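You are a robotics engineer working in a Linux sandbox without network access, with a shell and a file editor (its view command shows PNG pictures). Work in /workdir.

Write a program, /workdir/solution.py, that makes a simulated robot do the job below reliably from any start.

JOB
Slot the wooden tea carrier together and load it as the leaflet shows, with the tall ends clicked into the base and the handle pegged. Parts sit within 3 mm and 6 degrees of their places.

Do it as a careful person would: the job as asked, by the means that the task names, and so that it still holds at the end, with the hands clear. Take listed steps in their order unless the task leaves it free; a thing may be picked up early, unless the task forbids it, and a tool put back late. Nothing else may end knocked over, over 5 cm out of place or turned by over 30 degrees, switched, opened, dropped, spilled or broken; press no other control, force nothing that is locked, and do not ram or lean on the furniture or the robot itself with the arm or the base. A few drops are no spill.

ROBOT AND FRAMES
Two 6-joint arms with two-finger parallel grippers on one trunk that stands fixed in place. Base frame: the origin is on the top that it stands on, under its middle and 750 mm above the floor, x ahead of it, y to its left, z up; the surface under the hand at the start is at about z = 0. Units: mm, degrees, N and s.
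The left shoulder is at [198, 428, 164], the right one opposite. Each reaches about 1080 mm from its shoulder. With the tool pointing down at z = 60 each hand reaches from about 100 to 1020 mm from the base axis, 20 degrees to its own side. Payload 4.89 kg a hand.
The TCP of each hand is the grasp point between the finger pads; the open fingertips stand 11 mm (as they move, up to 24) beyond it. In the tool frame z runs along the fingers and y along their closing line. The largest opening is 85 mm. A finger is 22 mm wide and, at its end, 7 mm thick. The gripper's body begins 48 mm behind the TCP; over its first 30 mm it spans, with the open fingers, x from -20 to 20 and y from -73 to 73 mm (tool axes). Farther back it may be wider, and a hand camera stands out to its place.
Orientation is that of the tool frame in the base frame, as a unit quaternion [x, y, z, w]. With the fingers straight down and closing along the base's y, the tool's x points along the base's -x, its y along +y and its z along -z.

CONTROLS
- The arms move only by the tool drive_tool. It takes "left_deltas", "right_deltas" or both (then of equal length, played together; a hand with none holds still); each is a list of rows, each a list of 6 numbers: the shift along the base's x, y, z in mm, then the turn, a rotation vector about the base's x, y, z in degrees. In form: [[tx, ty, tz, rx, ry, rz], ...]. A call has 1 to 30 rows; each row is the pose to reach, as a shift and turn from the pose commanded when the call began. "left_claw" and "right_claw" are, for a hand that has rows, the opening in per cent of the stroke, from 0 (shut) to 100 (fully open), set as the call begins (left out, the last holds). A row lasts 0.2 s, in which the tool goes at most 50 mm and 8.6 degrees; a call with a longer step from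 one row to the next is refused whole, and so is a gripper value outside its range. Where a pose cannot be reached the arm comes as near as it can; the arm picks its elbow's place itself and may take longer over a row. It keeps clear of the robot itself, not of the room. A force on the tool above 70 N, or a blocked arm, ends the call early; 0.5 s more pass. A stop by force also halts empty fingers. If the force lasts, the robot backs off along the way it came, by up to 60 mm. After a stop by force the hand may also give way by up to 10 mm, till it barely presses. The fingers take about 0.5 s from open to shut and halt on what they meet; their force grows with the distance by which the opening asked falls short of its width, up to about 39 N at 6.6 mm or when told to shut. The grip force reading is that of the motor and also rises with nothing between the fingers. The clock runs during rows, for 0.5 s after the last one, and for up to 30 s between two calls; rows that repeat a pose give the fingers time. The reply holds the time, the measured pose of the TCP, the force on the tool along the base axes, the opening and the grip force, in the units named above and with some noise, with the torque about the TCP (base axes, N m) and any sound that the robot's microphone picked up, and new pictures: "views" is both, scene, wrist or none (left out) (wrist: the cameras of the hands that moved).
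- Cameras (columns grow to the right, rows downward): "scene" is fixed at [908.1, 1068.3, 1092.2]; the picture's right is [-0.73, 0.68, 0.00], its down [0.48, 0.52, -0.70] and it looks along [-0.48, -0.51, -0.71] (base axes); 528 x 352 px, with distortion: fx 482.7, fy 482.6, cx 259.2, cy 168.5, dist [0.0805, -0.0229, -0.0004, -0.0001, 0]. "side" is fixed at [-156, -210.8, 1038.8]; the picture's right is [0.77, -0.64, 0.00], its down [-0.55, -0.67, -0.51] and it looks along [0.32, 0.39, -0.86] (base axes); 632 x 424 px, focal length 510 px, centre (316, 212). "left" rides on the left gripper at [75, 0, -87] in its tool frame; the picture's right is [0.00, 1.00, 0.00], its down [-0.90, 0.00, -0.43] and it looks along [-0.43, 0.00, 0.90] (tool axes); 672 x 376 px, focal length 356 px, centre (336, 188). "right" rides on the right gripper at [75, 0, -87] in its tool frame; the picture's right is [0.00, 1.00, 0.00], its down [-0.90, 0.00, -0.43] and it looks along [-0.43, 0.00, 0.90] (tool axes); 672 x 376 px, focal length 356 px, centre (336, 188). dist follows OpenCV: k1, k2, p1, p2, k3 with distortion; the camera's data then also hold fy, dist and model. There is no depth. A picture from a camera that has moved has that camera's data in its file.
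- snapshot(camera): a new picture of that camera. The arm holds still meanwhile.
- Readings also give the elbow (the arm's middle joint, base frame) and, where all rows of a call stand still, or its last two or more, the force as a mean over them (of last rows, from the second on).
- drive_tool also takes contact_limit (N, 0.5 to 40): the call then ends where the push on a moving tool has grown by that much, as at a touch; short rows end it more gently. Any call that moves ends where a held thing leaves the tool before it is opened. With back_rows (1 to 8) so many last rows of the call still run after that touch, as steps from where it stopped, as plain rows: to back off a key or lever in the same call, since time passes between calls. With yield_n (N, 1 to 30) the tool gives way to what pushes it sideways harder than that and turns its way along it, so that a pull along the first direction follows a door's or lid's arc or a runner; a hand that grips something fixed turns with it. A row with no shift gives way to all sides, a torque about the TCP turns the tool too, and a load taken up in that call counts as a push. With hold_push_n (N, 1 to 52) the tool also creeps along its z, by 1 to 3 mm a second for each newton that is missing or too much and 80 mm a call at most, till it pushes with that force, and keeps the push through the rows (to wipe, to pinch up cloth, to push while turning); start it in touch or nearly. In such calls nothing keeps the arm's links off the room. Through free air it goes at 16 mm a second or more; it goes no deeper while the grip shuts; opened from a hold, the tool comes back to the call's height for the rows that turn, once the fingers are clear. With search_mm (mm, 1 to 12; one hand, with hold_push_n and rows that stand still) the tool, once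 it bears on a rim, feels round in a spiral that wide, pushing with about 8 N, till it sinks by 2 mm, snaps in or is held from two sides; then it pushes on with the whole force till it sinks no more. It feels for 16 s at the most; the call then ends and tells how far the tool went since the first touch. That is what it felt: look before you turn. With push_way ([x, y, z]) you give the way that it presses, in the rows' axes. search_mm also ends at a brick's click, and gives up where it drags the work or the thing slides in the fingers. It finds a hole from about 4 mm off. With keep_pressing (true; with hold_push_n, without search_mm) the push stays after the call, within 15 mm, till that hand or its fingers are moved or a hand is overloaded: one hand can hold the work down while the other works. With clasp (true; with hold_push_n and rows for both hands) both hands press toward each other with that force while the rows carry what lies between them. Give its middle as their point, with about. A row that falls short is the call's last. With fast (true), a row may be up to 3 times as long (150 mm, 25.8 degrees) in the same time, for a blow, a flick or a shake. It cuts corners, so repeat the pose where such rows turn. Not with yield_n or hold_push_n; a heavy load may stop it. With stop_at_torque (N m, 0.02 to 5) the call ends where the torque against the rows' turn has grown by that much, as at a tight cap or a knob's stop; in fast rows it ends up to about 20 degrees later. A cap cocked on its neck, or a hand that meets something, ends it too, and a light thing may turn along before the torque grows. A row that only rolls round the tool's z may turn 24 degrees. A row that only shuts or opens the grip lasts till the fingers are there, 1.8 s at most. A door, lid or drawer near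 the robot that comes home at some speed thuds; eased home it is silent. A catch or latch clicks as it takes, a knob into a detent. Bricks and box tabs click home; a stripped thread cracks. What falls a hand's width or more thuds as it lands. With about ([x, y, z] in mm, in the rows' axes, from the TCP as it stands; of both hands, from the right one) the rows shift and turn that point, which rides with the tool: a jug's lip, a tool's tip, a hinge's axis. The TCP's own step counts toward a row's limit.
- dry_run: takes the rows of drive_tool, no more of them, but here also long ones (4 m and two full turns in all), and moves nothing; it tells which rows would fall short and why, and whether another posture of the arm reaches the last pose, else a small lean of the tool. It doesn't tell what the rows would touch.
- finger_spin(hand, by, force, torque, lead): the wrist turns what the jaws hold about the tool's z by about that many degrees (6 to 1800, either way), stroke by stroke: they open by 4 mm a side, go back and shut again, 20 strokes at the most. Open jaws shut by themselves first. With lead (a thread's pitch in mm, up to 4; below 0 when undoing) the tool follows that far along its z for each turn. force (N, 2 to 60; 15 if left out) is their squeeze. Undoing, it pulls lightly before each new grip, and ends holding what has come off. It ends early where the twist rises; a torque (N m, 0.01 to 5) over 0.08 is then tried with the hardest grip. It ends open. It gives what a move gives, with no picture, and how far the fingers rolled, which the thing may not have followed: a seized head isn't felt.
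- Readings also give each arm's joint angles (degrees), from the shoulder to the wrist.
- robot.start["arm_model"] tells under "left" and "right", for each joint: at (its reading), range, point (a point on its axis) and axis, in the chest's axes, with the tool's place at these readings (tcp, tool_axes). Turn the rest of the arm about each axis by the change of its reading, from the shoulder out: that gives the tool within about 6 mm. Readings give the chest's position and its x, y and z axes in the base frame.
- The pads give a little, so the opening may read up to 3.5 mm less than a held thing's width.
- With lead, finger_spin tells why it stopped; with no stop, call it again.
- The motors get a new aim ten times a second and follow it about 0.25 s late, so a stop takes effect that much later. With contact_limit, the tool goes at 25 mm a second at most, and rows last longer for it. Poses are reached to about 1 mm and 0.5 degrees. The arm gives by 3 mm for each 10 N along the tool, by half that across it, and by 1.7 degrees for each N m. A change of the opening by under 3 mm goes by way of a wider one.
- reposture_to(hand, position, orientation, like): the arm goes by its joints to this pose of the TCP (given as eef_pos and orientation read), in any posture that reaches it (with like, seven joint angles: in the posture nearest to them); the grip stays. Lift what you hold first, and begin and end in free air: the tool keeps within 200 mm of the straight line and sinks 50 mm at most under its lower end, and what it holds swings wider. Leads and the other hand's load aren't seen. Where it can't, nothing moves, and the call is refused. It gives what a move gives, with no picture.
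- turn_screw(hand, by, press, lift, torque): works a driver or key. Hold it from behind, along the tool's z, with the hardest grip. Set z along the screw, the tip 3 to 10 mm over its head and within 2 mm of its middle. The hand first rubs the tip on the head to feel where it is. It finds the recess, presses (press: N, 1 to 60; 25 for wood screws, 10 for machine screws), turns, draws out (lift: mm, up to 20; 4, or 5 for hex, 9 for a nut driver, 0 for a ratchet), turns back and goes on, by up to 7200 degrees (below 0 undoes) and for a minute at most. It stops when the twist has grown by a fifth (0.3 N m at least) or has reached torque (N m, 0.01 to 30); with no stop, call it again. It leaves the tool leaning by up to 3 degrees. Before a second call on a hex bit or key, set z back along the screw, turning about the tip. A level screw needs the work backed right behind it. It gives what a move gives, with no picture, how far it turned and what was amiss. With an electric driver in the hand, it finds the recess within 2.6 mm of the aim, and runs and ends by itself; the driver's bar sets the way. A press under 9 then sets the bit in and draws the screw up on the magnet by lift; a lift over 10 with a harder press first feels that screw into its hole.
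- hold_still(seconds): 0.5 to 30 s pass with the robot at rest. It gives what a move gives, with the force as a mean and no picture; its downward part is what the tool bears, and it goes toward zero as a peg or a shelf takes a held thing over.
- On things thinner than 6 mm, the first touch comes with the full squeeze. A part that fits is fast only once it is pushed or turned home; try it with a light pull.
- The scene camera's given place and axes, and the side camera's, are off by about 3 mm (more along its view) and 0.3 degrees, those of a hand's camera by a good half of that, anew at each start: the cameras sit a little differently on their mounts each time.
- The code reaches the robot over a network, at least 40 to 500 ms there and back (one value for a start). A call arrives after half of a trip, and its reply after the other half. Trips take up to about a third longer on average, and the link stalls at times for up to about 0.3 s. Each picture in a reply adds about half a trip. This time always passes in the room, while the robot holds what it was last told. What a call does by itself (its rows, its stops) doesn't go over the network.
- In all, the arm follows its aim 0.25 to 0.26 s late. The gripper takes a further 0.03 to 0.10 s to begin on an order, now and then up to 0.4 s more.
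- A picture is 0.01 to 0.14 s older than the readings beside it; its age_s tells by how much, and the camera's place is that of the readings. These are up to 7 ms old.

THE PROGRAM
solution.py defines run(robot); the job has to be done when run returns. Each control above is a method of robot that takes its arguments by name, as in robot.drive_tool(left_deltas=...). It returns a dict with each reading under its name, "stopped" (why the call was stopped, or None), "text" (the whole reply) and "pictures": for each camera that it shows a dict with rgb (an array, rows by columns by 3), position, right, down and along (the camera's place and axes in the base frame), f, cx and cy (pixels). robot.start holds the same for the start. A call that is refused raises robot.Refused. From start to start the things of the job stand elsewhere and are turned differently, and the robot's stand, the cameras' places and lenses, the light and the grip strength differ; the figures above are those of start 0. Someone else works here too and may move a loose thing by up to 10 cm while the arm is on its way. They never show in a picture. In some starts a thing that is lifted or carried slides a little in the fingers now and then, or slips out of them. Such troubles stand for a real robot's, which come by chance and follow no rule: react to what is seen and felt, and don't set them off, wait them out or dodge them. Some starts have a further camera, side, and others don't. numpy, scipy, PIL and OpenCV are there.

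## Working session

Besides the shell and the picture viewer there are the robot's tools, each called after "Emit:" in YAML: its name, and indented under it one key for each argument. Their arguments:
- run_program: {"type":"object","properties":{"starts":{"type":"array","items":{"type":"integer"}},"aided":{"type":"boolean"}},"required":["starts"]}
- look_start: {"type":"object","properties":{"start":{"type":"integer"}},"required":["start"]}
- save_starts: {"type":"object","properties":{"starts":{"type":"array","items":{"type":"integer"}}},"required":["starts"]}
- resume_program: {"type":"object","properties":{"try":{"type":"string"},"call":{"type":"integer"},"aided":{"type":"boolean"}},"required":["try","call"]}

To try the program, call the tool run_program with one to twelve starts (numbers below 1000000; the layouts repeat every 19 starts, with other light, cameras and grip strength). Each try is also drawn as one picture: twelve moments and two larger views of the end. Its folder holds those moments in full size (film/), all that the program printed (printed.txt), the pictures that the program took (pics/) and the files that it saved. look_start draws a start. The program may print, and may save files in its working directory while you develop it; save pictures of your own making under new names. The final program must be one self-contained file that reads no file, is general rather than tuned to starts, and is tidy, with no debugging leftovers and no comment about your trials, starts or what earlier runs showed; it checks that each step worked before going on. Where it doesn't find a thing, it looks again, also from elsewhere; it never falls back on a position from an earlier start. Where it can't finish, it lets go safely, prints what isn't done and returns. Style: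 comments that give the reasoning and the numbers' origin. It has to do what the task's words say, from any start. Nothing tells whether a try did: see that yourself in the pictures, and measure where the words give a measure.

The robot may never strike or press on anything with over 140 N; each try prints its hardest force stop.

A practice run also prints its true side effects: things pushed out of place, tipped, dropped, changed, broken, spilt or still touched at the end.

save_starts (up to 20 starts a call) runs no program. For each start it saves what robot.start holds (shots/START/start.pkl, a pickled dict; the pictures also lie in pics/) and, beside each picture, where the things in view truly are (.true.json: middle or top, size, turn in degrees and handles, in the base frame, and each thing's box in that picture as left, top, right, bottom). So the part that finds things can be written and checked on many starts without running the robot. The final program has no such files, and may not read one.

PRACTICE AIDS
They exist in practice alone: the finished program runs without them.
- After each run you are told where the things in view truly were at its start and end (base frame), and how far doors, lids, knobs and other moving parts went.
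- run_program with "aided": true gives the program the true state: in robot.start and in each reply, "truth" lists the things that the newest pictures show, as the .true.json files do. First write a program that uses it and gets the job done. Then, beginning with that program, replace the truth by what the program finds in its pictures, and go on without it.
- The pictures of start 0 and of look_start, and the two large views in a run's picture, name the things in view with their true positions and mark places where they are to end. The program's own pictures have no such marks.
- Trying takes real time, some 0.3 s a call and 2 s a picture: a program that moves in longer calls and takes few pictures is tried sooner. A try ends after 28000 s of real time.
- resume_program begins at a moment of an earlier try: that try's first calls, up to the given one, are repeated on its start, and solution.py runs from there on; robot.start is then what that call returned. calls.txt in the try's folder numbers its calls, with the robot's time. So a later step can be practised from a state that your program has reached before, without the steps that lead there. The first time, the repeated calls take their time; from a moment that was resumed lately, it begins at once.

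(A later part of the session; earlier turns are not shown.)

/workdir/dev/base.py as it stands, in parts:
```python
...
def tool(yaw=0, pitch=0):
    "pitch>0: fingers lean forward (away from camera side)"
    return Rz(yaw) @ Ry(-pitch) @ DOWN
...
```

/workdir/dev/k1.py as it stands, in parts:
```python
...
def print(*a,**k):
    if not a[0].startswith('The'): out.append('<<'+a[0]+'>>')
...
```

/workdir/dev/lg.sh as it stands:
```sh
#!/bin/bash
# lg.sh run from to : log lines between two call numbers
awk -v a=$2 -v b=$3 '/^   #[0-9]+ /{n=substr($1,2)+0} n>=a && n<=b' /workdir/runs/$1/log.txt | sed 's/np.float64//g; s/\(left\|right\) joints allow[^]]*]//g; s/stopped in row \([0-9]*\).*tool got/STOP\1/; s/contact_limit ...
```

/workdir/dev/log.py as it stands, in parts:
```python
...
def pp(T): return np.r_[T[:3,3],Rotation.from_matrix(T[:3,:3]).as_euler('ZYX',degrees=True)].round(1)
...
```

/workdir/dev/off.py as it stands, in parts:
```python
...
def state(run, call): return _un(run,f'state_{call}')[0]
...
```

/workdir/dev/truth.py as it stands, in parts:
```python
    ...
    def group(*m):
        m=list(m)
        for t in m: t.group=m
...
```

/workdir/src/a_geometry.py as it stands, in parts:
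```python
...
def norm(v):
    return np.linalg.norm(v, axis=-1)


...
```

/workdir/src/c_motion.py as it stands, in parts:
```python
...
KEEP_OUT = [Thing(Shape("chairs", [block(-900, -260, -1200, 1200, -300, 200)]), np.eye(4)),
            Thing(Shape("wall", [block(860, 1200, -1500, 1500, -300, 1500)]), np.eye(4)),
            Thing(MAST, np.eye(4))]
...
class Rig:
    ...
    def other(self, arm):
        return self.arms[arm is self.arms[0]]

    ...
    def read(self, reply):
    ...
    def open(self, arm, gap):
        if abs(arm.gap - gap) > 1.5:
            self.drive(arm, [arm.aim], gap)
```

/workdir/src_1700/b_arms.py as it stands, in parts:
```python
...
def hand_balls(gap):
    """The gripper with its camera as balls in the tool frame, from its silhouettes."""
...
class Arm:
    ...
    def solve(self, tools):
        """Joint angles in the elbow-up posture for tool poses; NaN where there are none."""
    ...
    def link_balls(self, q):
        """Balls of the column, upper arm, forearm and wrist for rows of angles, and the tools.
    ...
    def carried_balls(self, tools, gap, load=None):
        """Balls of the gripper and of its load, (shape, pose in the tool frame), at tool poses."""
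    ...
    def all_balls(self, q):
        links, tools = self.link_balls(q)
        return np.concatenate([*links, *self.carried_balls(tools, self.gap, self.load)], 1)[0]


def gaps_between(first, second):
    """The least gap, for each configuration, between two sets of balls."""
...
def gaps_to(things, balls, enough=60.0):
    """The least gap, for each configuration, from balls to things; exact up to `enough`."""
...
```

```bash
cd /workdir && grep -h "^   #393 " runs/028_start49/log.txt | cut -c1-700;  grep -h "^   #564 " runs/028_start47/log.txt | cut -c1-700; grep -h "^   #563 " runs/028_start52/log.txt | cut -c1-700; for s in 38 40 41 42 43 47 49 52 53 54; do grep -h "measured" runs/028_start$s/log.txt | sed 's/  */ /g; s/\[ /[/g' | python3 -c "
import sys,re,numpy as np
for l in sys.stdin:
    v=np.array(re.search(r'slip \[([^]]*)\]',l).group(1).split(),float)
    if np.linalg.norm(v[:3])>5 and 'bar' not in l: print($s,l[10:l.index('host')],l[l.index('sup ['):l.index('goal')],l[l.index('mine-true'):].strip() if 'mine-true' in l else '')
"; done
```

```text
   #393 t698 l 6  [111.3 528.1 103.6] F [ 0.2  0.  -0.1] gap 32.1 left hand out of reach, approached as far as the arm can: row 5 (row 5: the arm would meet the robot's body; short by 10.0 mm and 0.0 degrees) left joints allow a turn about the tool's z of: [140.0, -200.0]
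   #564 t1193 l 26  [ 232.2 -228.3  185.1] F [0.5 0.7 0.8] gap 60.8 left hand out of reach, approached as far as the arm can: row 14 (row 14: joint 6 at its end (1 is at the shoulder); short by 1.0 mm and 7.0 degrees) left joints allow a turn about the tool's z of: [350.0, 0.0]
   #563 t1139 r 25  [-33.9 -36.8 593.2] F [ 0.2 -0.2  0.1] gap 13.1 right hand out of reach, approached as far as the arm can: row 19 (row 19: the arm would meet the robot's body; short by 26.0 mm and 2.0 degrees) right joints allow a turn about the tool's z of: [80.0, -170.0]
53 m79 tall end 2 slip [0.5 -0. 20.6 0.1 -0.4 -0.1]  sup [62 57]  
53 m86 tall end 2 slip [-7.4 -0. -2.5 -0.1 0.1 -0. ]  sup [4 38]  
53 m96 tall end 2 slip [3.7 -0.1 -12.9 0.1 1.1 0. ]  sup [10 21]  
53 m151 tall end 2 slip [2.6 -0. 20.6 0.2 0.1 0.3]  sup [74 68]  
53 m233 tall end 2 slip [3.5 -0.1 4.5 -0.2 -0. 0.2]  sup [58 66]  
53 m286 tall end 2 slip [-4.9 -0.1 4.5 0. -0.3 0.2]  sup [60 56]  
53 m293 tall end 2 slip [5. 0.1 -5.5 -0.2 -0.4 0.3]  sup [46 54]  
53 m299 tall end 2 slip [-3.7 -0. 5.3 -0.3 0.5 0.2]  sup [48 57]  Traceback (most recent call last):
  File "<string>", line 4, in <module>
    v=np.array(re.search(r'slip \[([^]]*)\]',l).group(1).split(),float)
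               ^^^^^^^^^^^^^^^^^^^^^^^^^^^^^^^^^^^^^^
AttributeError: 'NoneType' object has no attribute 'group'
Traceback (most recent call last):
  File "<string>", line 4, in <module>
    v=np.array(re.search(r'slip \[([^]]*)\]',l).group(1).split(),float)
               ^^^^^^^^^^^^^^^^^^^^^^^^^^^^^^^^^^^^^^
AttributeError: 'NoneType' object has no attribute 'group'
Traceback (most recent call last):
  File "<string>", line 4, in <module>
    v=np.array(re.search(r'slip \[([^]]*)\]',l).group(1).split(),float)
               ^^^^^^^^^^^^^^^^^^^^^^^^^^^^^^^^^^^^^^
AttributeError: 'NoneType' object has no attribute 'group'
Traceback (most recent call last):
  File "<string>", line 4, in <module>
    v=np.array(re.search(r'slip \[([^]]*)\]',l).group(1).split(),float)
               ^^^^^^^^^^^^^^^^^^^^^^^^^^^^^^^^^^^^^^
AttributeError: 'NoneType' object has no attribute 'group'
Traceback (most recent call last):
  File "<string>", line 4, in <module>
    v=np.array(re.search(r'slip \[([^]]*)\]',l).group(1).split(),float)
               ^^^^^^^^^^^^^^^^^^^^^^^^^^^^^^^^^^^^^^
AttributeError: 'NoneType' object has no attribute 'group'
Traceback (most recent call last):
  File "<string>", line 4, in <module>
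    v=np.array(re.search(r'slip \[([^]]*)\]',l).group(1).split(),float)
               ^^^^^^^^^^^^^^^^^^^^^^^^^^^^^^^^^^^^^^
AttributeError: 'NoneType' object has no attribute 'group'
Traceback (most recent call last):
  File "<string>", line 4, in <module>
    v=np.array(re.search(r'slip \[([^]]*)\]',l).group(1).split(),float)
               ^^^^^^^^^^^^^^^^^^^^^^^^^^^^^^^^^^^^^^
AttributeError: 'NoneType' object has no attribute 'group'
Traceback (most recent call last):
  File "<string>", line 4, in <module>
    v=np.array(re.search(r'slip \[([^]]*)\]',l).group(1).split(),float)
               ^^^^^^^^^^^^^^^^^^^^^^^^^^^^^^^^^^^^^^
AttributeError: 'NoneType' object has no attribute 'group'
Traceback (most recent call last):
  File "<string>", line 4, in <module>
    v=np.array(re.search(r'slip \[([^]]*)\]',l).group(1).split(),float)
               ^^^^^^^^^^^^^^^^^^^^^^^^^^^^^^^^^^^^^^
AttributeError: 'NoneType' object has no attribute 'group'
```

```bash
cd /workdir && ls runs/028_start44/film runs/028_start39/film | tr '\n' ' '; python3 - <<'E'
import cv2,glob,numpy as np
ims=[]
for r in ('028_start44','028_start39','027_start24'):
    f=sorted(glob.glob(f'/workdir/runs/{r}/film/*'))
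    row=[cv2.imread(x) for x in f[-2:]]; print([x.split('/')[-1] for x in f[-2:]],[i.shape for i in row])
    ims.append(np.hstack([cv2.resize(i,(int(i.shape[1]*420/i.shape[0]),420)) for i in row]))
W=max(i.shape[1] for i in ims)
cv2.imwrite('/workdir/v/sv.png',np.vstack([np.pad(i,((0,2),(0,W-i.shape[1]),(0,0))) for i in ims]))
E
```

```text
runs/028_start39/film: 00_0s.png 01_31s.png 02_49s.png 03_85s.png 04_109s.png 05_128s.png 06_160s.png 07_191s.png 08_241s.png 09_299s.png 10_355s.png 11_440s.png  runs/028_start44/film: 00_0s.png 01_14s.png 02_20s.png 03_36s.png 04_47s.png 05_55s.png 06_69s.png 07_76s.png 08_91s.png 09_102s.png 10_107s.png 11_113s.png ['10_107s.png', '11_113s.png'] [(400, 640, 3), (400, 640, 3)]
['10_355s.png', '11_440s.png'] [(400, 640, 3), (400, 640, 3)]
['10_247s.png', '11_288s.png'] [(400, 640, 3), (400, 640, 3)]
```

View /workdir/v/sv.png

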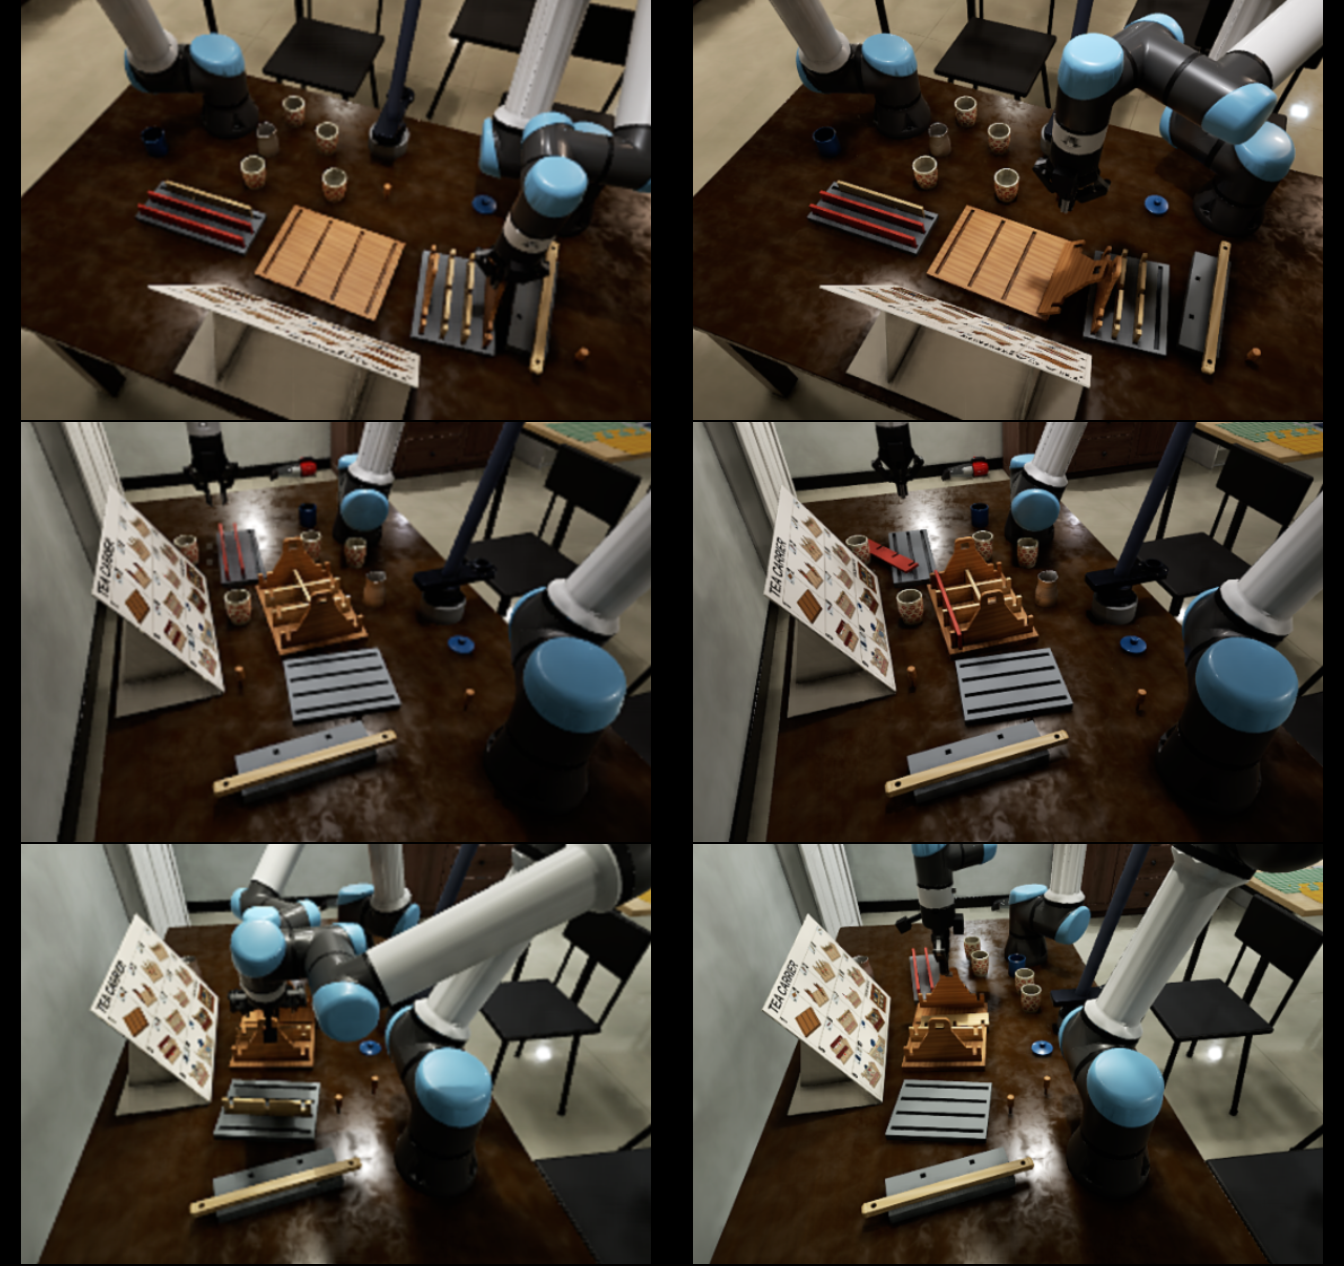

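```bash
cd /workdir && ls runs/028_start49 | grep -v "jpg\|pkl"; cat > dev/t2.py <<'E'
exec(open('/workdir/dev/off.py').read())
def parts(rig,arm,q,gap):
    (c,u,f,w),T=arm.link_balls(q); h,_=arm.carried_balls(T,gap); o=rig.other(arm); P=o.all_balls(o.q)
    G=dict(col=c,up=u,fore=f,wr=w,hand=h)
    out={a+'-'+b:gaps_between(G[a],G[b])[0] for a,b in (('hand','col'),('hand','up'),('hand','fore'),('wr','col'),('wr','up'),('fore','col'))}
    out.update({a+'-mast':gaps_to(KEEP_OUT[2:],G[a],200)[0] for a in G}); out.update({a+'-other':gaps_between(G[a],P)[0] for a in G})
    return {k:round(float(v)) for k,v in out.items() if v<70}
j=state('028_start49',393); a=j.rig.arms[0]; print(a.q,parts(j.rig,a,a.q,32))
(c,u,f,w),T=a.link_balls(a.q); h,_=a.carried_balls(T,32); B=np.concatenate([c,u],1)[0]; d=norm(h[0][:,None,:3]-B[:,:3])-h[0][:,3:]-B[:,3]; i,k=np.unravel_index(d.argmin(),d.shape); print(hand_balls(32)[i],B[k],k,c.shape)
for n in (563,564,565):
    j=state('028_start52',n); a=j.rig.arms[1]; print(a.q,parts(j.rig,a,a.q,13))
E
python3 dev/t2.py; for s in 38 43; do grep -n "Trouble\|mend\|heard: [^s]" runs/028_start$s/log.txt | cut -c1-140; done
```

```text
calls.txt
film
film.png
log.txt
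pics
printed.txt
solution.py
440:>> mend handle bar 0.79
515:>> mend handle bar 0.82
529:   #391 t747 l 1 {'left_claw': 0.0} [302.3 192.6 138.3] F [-1.2 -1.1 -0.3] gap 17.9 left joints allow a turn about the tool's z of: [100
544:>> mend tall end 0.00
555:>> mend tall end 0.00
766:>> Trouble: the cup is not where it was.
863:>> mend sugar pot 0.56
190:>> Trouble: the cross board does not go into its place as it is held.
887:>> Trouble: the lid is not where it was.Traceback (most recent call last):
  File "/workdir/dev/t2.py", line 8, in <module>
    j=state('028_start49',393); a=j.rig.arms[0]; print(a.q,parts(j.rig,a,a.q,32))
  File "<string>", line 12, in state
  File "<string>", line 11, in _un
FileNotFoundError: [Errno 2] No such file or directory: '/workdir/runs/028_start49/state_393.pkl'
```

```bash
cd /workdir && cat > dev/t2.py <<'E'
exec(open('/workdir/dev/off.py').read())
def parts(rig,arm,q,gap):
    (c,u,f,w),T=arm.link_balls(q); h,_=arm.carried_balls(T,gap); o=rig.other(arm); P=o.all_balls(o.q)
    G=dict(col=c,up=u,fore=f,wr=w,hand=h)
    out={a+'-'+b:gaps_between(G[a],G[b])[0] for a,b in (('hand','col'),('hand','up'),('hand','fore'),('wr','col'),('wr','up'),('fore','col'))}
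    out.update({a+'-mast':gaps_to(KEEP_OUT[2:],G[a],200)[0] for a in G}); out.update({a+'-other':gaps_between(G[a],P)[0] for a in G})
    return {k:round(float(v)) for k,v in out.items() if v<70}
j=state('028_start49',394); a=j.rig.arms[0]; T=a.tool.copy(); T[:3,3]=111.3,528.1,103.6; a.q=a.solve(T)[0]; print(a.q,pp(T),parts(j.rig,a,a.q,32))
(c,u,f,w),T=a.link_balls(a.q); h,_=a.carried_balls(T,32); B=np.concatenate([c,u],1)[0]; d=norm(h[0][:,None,:3]-B[:,:3])-h[0][:,3:]-B[:,3]; i,k=np.unravel_index(d.argmin(),d.shape); print(hand_balls(32)[i],B[k],k,c.shape)
for n in (563,564,565):
    j=state('028_start52',n); a=j.rig.arms[1]; print(a.q,parts(j.rig,a,a.q,13))
E
python3 dev/t2.py; dev/lg.sh 028_start38 308 412 150 | grep -v snap | cut -c1-210 | head -120
```

```text
[-80.86 -19.85 145.1   86.25 114.52 -27.04] [ 111.3   528.1   103.6  -134.93  -45.    179.9 ] {'hand-col': 29, 'hand-up': 37, 'hand-fore': 62}
[  7.5  -19.6   19.42   3.6 ] [ 60.  420.   80.4  64. ] 2 (1, 6, 4)
[83.3 -0.9 50.5 44.4 89.1  3.4] {'wr-mast': 64, 'hand-mast': 20}
[83.2 -1.3 50.9 44.4 89.   3.3] {'wr-mast': 65, 'hand-mast': 20}
[83.2 -1.3 50.9 44.4 89.1  3.3] {'wr-mast': 65, 'hand-mast': 20}
 measured m308 handle bar 1 slip [-0. -0. 0.1 -0. 0. 0. ] host [-0.2 -0.1 0.2 0.2] sup [70] goal [-25. -0.8 0.6 -0.4 -0. 0.4] TRUE [-25. 0.8 114. ] ti
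 #309 t617 l 2 [297.1 27.2 139.1] F [-0.5 -0.4 0.8] gap 18.3 
 #310 t618 l 2 [296.7 26.8 138.7] F [0. 0.6 0.4] gap 18.3 
 #311 t620 l 2 [297.5 25.9 138.4] F [ 0.9 0.2 -0.5] gap 18.3 
 #312 t621 l 5 {'cl': 3} [298.4 50.3 138.6] F [ 0.6 0.4 -0.7] gap 18.3 
 measured m313 handle bar 1 slip [-0.5 -0. 0.8 -0. 0.3 0. ] host [-0.1 -0.2 0.2 0. ] sup [66] goal [-1.5 -0.1 -0.7 0.2 0.5 -0.1] TRUE [ -2. -0. 114.] 
 #314 t624 l 2 [297. 50.4 138.6] F [ 0.1 -0.8 -0.8] gap 18.3 
 #315 t625 l 2 [297.4 49.5 139.1] F [-0.8 -0.5 -3.1] gap 18.3 
 #316 t626 l 2 [298. 48.6 139.2] F [-0.1 0.8 -3. ] gap 18.3 
 #317 t627 l 1 {'cl': 3} [298.2 49.9 139.2] F [-0.5 -1.9 -3.6] gap 18.3 
 measured m318 handle bar 1 slip [-0.4 -0. 0.4 -0. -0.1 0. ] host [0. 0. 0. 0.] sup [67] goal [-1.1 -0.1 0.8 0.1 -0.1 0. ] TRUE [ -2. -0. 115.] tilt 0
 slide True [-1.1 -0.1 0.8 0.1 -0.1 0. ]
 #319 t630 l 1 {'left_claw': 32.94117647058823} [298.2 50.2 140.2] F [0.5 0.6 0.1] gap 28.2 
 #320 t632 l 6 [298.6 50.4 171.1] F [0.2 0.3 0.3] gap 28.2 
 #321 t634 l 2 [297.5 49.8 190.8] F [-0.7 0.1 0.4] gap 28.2 
 error c322 handle bar 1 0.76 [-2.2 -0.6 -0.1 -0. ] sup 0.75 TRUE [ -2. -0. 113.] tilt 0 yaw 0 mine-true [-0.2 -0.7 -0.1] tilt 0.0
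 #323 t639 l 20 [ 77.4 198.6 642.2] F [-0.3 0.8 -0.4] gap 28.2 
 #324 t642 r 9 [329.9 181.3 422.4] F [ 0.5 -0.6 0. ] gap 15.9 
 error c325 handle bar 2 0.79 [-2.3 -0.5 -0.1 0. ] sup 0.67 TRUE [ -2. -0. 113.] tilt 0 yaw 0 mine-true [-0.3 -0.6 -0.1] tilt 0.1
>> The handle bar is in its place.
== step at #325 real 613s cpu 43s
>> mend handle bar 0.79
GRASP handle bar [299.8 187.5 115.3 89.5 0. 0.1] right grip [ -0. 0. 21.9 180. 0. 180. ] to base [ 0. 0. 115. 0. 0. 0.] drop 0
 #326 t644 r 1 {'right_claw': 40.0} [330. 181.3 422.4] F [ 0.8 0.2 -0.1] gap 33.7 
 #327 t647 r 12 [297.5 188.3 184.7] F [0.3 0.5 1.1] gap 33.7 
 confirm base True [ 1.7 -0.7 0. ] 0.83
 #329 t649 r 4 [297.7 190.6 153.3] F [-0.2 0.1 -0.8] gap 33.7 
 confirm base True [-0. -0.3 0. ] 0.81
 #331 t651 r 2 [299.7 189.4 157.6] F [ 0.4 -0.7 0.4] gap 33.7 
 #332 t652 r 2 [301.7 188.3 158.5] F [-0.8 0.9 0.2] gap 33.7 
 #333 t653 r 2 [300.9 189.6 156.6] F [0.7 0. 0.1] gap 33.7 
 #334 t655 r 6 {'cl': 5} [300.9 188.9 134.5] F [-0.7 -0.7 -0.2] gap 33.7 
 #335 t656 r 1 {'right_claw': 0.0} [300.7 189. 134.8] F [-1.4 0.4 0.2] gap 17.9 
 grasped at [300.8 189.2 115.3 89.4 0. 0.1] hold off [-0.2 0. -0.5 0. 0.1 0. ]
 #336 t657 r 1 {'cl': 12} [300.8 191.9 135. ] F [-1.6 1.5 -0.1] gap 17.9 
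 #337 t659 r 2 [300.6 191.6 135. ] F [-1.2 0.2 1.1] gap 17.9 
 #338 t660 r 1 {'right_claw': 32.94117647058823} [300.9 191.2 135.1] F [-0.3 0.4 0. ] gap 27.5 
 #339 t662 r 6 [300.7 191.2 164.6] F [0.2 1.6 0.3] gap 27.5 
 #340 t663 r 2 [300.4 191.4 183.9] F [-0.5 -0.1 0.1] gap 27.5 
 error c341 handle bar 1 0.8 [-2.1 -1.1 -0.1 0. ] sup 0.81 TRUE [ 0. -1. 113.] tilt 0 yaw 0 mine-true [-2.2 0. -0.1] tilt 0.1
 #342 t668 r 18 [ 13.9 -198.9 637.4] F [ 0.1 0.5 -0.3] gap 27.5 
 #343 t670 l 9 [267.4 200.4 423.9] F [ 0.5 -0.3 -0.1] gap 28.2 
 error c344 handle bar 2 0.4 [ 0.1 -1.1 -0.5 0. ] sup 0.7 TRUE [ 0. -1. 113.] tilt 0 yaw 0 mine-true [-0. 0. -0.5] tilt 0.1
== step at #344 real 632s cpu 45s
GRASP peg [147.8 662.7 -0. 0. -0. -0. ] left grip [ 3. 0. 51. 180. 0. 180.] to handle bar [-130. 0. -10. 0. 0. 0.] drop 0
 #345 t674 l 1 {'left_claw': 37.64705882352941} [267.3 200.3 424.1] F [-0.4 -0.2 -0.3] gap 32.4 
 #346 t676 r 1 [ 14.2 -198.4 637.2] F [-0.4 0.6 0.9] gap 27.5 
 #347 t680 l 18 [144.5 667.2 189.2] F [-0.5 -0.2 1. ] gap 32.4 
 confirm peg True [ 1. 0.4 -0. ] 0.75
 #349 t682 l 6 [144.8 667. 83. ] F [-0.3 0. 0. ] gap 32.4 
 confirm peg True [ 0.3 -0.5 -0. ] 0.64
 #351 t684 l 2 [148.3 667.4 79.8] F [-0.1 1.2 -1. ] gap 32.4 
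 #352 t685 l 2 [148.7 665.3 79.9] F [-0.3 0.5 -0.1] gap 32.4 
 #353 t686 l 2 [148. 666.1 81.4] F [ 0.1 -0.6 -0.4] gap 32.4 
 #354 t688 l 8 {'cl': 5} [147.9 665.7 50.3] F [-0.9 0.7 -0.5] gap 32.4 
 #355 t690 l 1 {'left_claw': 0.0} [148. 665.6 50.3] F [ 0.2 0.4 -0.4] gap 14.7 
 grasped at [149.1 662.6 0. -0. -0. -0. ] hold off [ 0.2 0. -0. 0. -0. 0. ]
 #356 t691 l 4 [147.5 666.2 70.2] F [ 0.6 -0.6 -0.9] gap 14.7 
 #357 t693 l 6 [147.6 666.7 217.3] F [-0.3 0.3 0.3] gap 14.7 
== step at #357 real 648s cpu 47s
 #358 t694 r 1 [ 14.1 -198.1 637.2] F [-0.9 0. -0.7] gap 27.5 
 #359 t698 l 14 [402.4 455.2 229.9] F [ 0.7 -0.1 0.3] gap 14.7 
 #360 t701 l 13 [295.9 60.1 217.9] F [-1.5 0.2 1.4] gap 14.7 
 confirm base True [-0.4 0.2 -0.1] 0.72
 #362 t703 l 3 [296.3 59.1 202. ] F [ 0.3 -0.3 -0.3] gap 14.7 
 #363 t707 r 14 [179.6 32.2 279.6] F [ 0.4 0.3 -0.3] gap 27.5 
 measured m365 peg 2 slip [-2.1 -0.1 1.1 0. 1.7 -0. ] host [ 0.1 -0.4 1. -0.2] sup [36 40] goal [-0.4 -2.7 45. 0.1 1.9 -0.5] TRUE [-130. 2.7 168. ] ti
 #366 t709 l 2 {'cl': 3} [296.8 62.3 204.5] F [ 0.3 -0.8 -0.2] gap 14.7 
 #367 t710 l 2 [300. 59.2 203.5] F [0.4 0. 0. ] gap 14.7 
 #368 t711 l 2 [299.2 60.1 203.4] F [0.3 0.2 0.2] gap 14.7 
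 #369 t713 l 2 [300.1 60.5 203.7] F [ 0.8 -0.8 -0.7] gap 14.7 
 #370 t717 l 17 {'cl': 8} [299.5 61.4 169.4] F [-0.3 0.3 1. ] gap 14.7 
 #371 t719 l 8 {'cl': 4} [299.3 61.3 155.9] F [-0.3 -0.3 0.4] gap 14.7 STOP8
 peg True [-1.4 -0.1 -1.7 -0.3 0.2 0.1]
 #372 t721 l 1 {'left_claw': 28.235294117647058} [299.3 61.2 155.8] F [0.6 0.2 0.1] gap 23.7 
 #373 t722 l 6 [299.2 60.2 186.2] F [-0.2 -0.1 -0.5] gap 23.7 
 #374 t723 l 1 [298.8 60.3 190.4] F [-0.8 0.3 0.3] gap 23.7 
 #375 t725 l 1 {'left_claw': 0.0} [298.9 60.3 190.3] F [-0.4 -0.2 0.3] gap 0.2 
 #376 t726 l 1 [300. 60.6 189.9] F [0.7 0.8 0.4] gap 0.2 
 #377 t728 l 10 {'cl': 3} [299. 61.4 179.4] F [-0.3 -1. 1.2] gap 0.2 STOP8
 #378 t729 l 1 [298.8 61.4 189.9] F [0. 1.3 0.5] gap 0.2 
 peg top 0.0
 error c380 handle bar 2 0.82 [ 2.2 -0.7 0.9 -0.1] sup 0.6 TRUE [ 1. -1. 113.] tilt 0 yaw 0 mine-true [1. 0.3 0.9] tilt 0.1
>> The peg is in its place.
== step at #380 real 683s cpu 48s
>> mend handle bar 0.82
GRASP handle bar [300.6 192.9 116.7 89.3 -0.1 0. ] left grip [ -0. 0. 21.9 180. 0. 180. ] to base [ 0. 0. 115. 0. 0. 0.] drop 0
 #381 t731 l 1 {'left_claw': 40.0} [298.9 61.4 189.8] F [-0.8 -0.3 0.3] gap 34.2 
 #382 t735 r 15 [ -45.1 -222.2 636.9] F [0.5 0.8 0.7] gap 27.5 
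 #383 t737 l 6 [300.5 193.4 190.4] F [ 0.4 -0.3 -0.3] gap 34.2 
 confirm base True [ 0.1 -0.4 0. ] 0.79
 #385 t740 l 4 [300.4 193.3 161.1] F [ 0.1 -0.6 0.1] gap 34.2 
 confirm base True [ 0.1 -0.1 -0. ] 0.79
 #387 t741 l 2 [299.9 192.8 160.8] F [ 0. -0.9 -0.5] gap 34.2 
 #388 t742 l 2 [300.6 193.4 159.6] F [ 0.5 0. -0.5] gap 34.2 
 #389 t744 l 2 [301.4 192.6 160.5] F [-0.1 0.5 -0.6] gap 34.2 
 #390 t745 l 6 {'cl': 5} [302.5 192.7 138.3] F [-0.9 0.6 -1. ] gap 34.2 
 #391 t747 l 1 {'left_claw': 0.0} [302.3 192.6 138.3] F [-1.2 -1.1 -0.3] gap 17.9 heard: pop
 grasped at [300.9 193. 116.7 89.5 -0.1 -0.3] hold off [ 0.3 0. 0.4 0. -0.1 0. ]
 #392 t748 l 1 {'cl': 12} [300.7 190.9 138.4] F [2.4 1. 0. ] gap 17.9 
 #393 t749 l 2 [300.4 189.8 138.1] F [3. 0.6 1.8] gap 17.9 
 #394 t750 l 2 [300.5 190.7 138.4] F [2.5 0. 1. ] gap 17.9 
 #395 t751 l 1 {'left_claw': 32.94117647058823} [299.5 190. 138.4] F [0.3 0. 0.1] gap 28.1 
 #396 t753 l 6 [299.5 190.4 167.9] F [-0.4 -0.3 0.1] gap 28.1 
 #397 t754 l 2 [299.4 190.8 188.9] F [-0.3 0.4 0.6] gap 28.1 
 error c398 handle bar 1 0.84 [ 2.2 1.2 -0.2 0.1] sup 0.78 TRUE [ -1. 1. 113.] tilt 0 yaw 0 mine-true [ 3.3 0.1 -0.2] tilt 0.1
 #399 t759 l 14 [195.5 242.1 639.8] F [ 0.2 -0.3 0.3] gap 28.1 
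 #400 t764 r 20 [321.5 170.8 420.1] F [-0.3 0. -1.6] gap 27.5 
 error c401 handle bar 2 0.42 [-0.3 1.1 -0.5 0.1] sup 0.7 TRUE [ -1. 1. 113.] tilt 0 yaw 0 mine-true [ 0.7 0. -0.5] tilt 0.0
== step at #401 real 710s cpu 50s
>> mend tall end 0.00
 #402 t766 r 1 {'right_claw': 0.0} [321.4 170.5 420.2] F [ 1.1 0.3 -0.9] gap 0.0 
 #403 t767 l 1 [195.7 242. 639.6] F [-0.7 -0.5 -0.5] gap 28.1 
 #404 t769 r 9 [298.7 82.5 317.5] F [-0.4 0.6 0.8] gap 0.0 
 confirm base True [0.8 0.6 0.1] 0.73
 #406 t772 r 6 [297.6 82.9 167.8] F [ 0.1 -0.4 0.1] gap 0.0 
 #407 t773 r 7 {'cl': 4} [297.3 82.6 166.1] F [-0.7 -0.3 1.9] gap 0.0 STOP3
 #408 t775 r 5 {'hold_push_n': 12, 'push_way': [0, 0, -1]} [297.3 82.6 166. ] F [-1.5 -2.6 12.2] gap 0.0 
 #409 t776 r 2 [297.6 83.1 182.9] F [ 0.4 0.4 -0.3] gap 0.0 
== step at #409 real 722s cpu 50s
```

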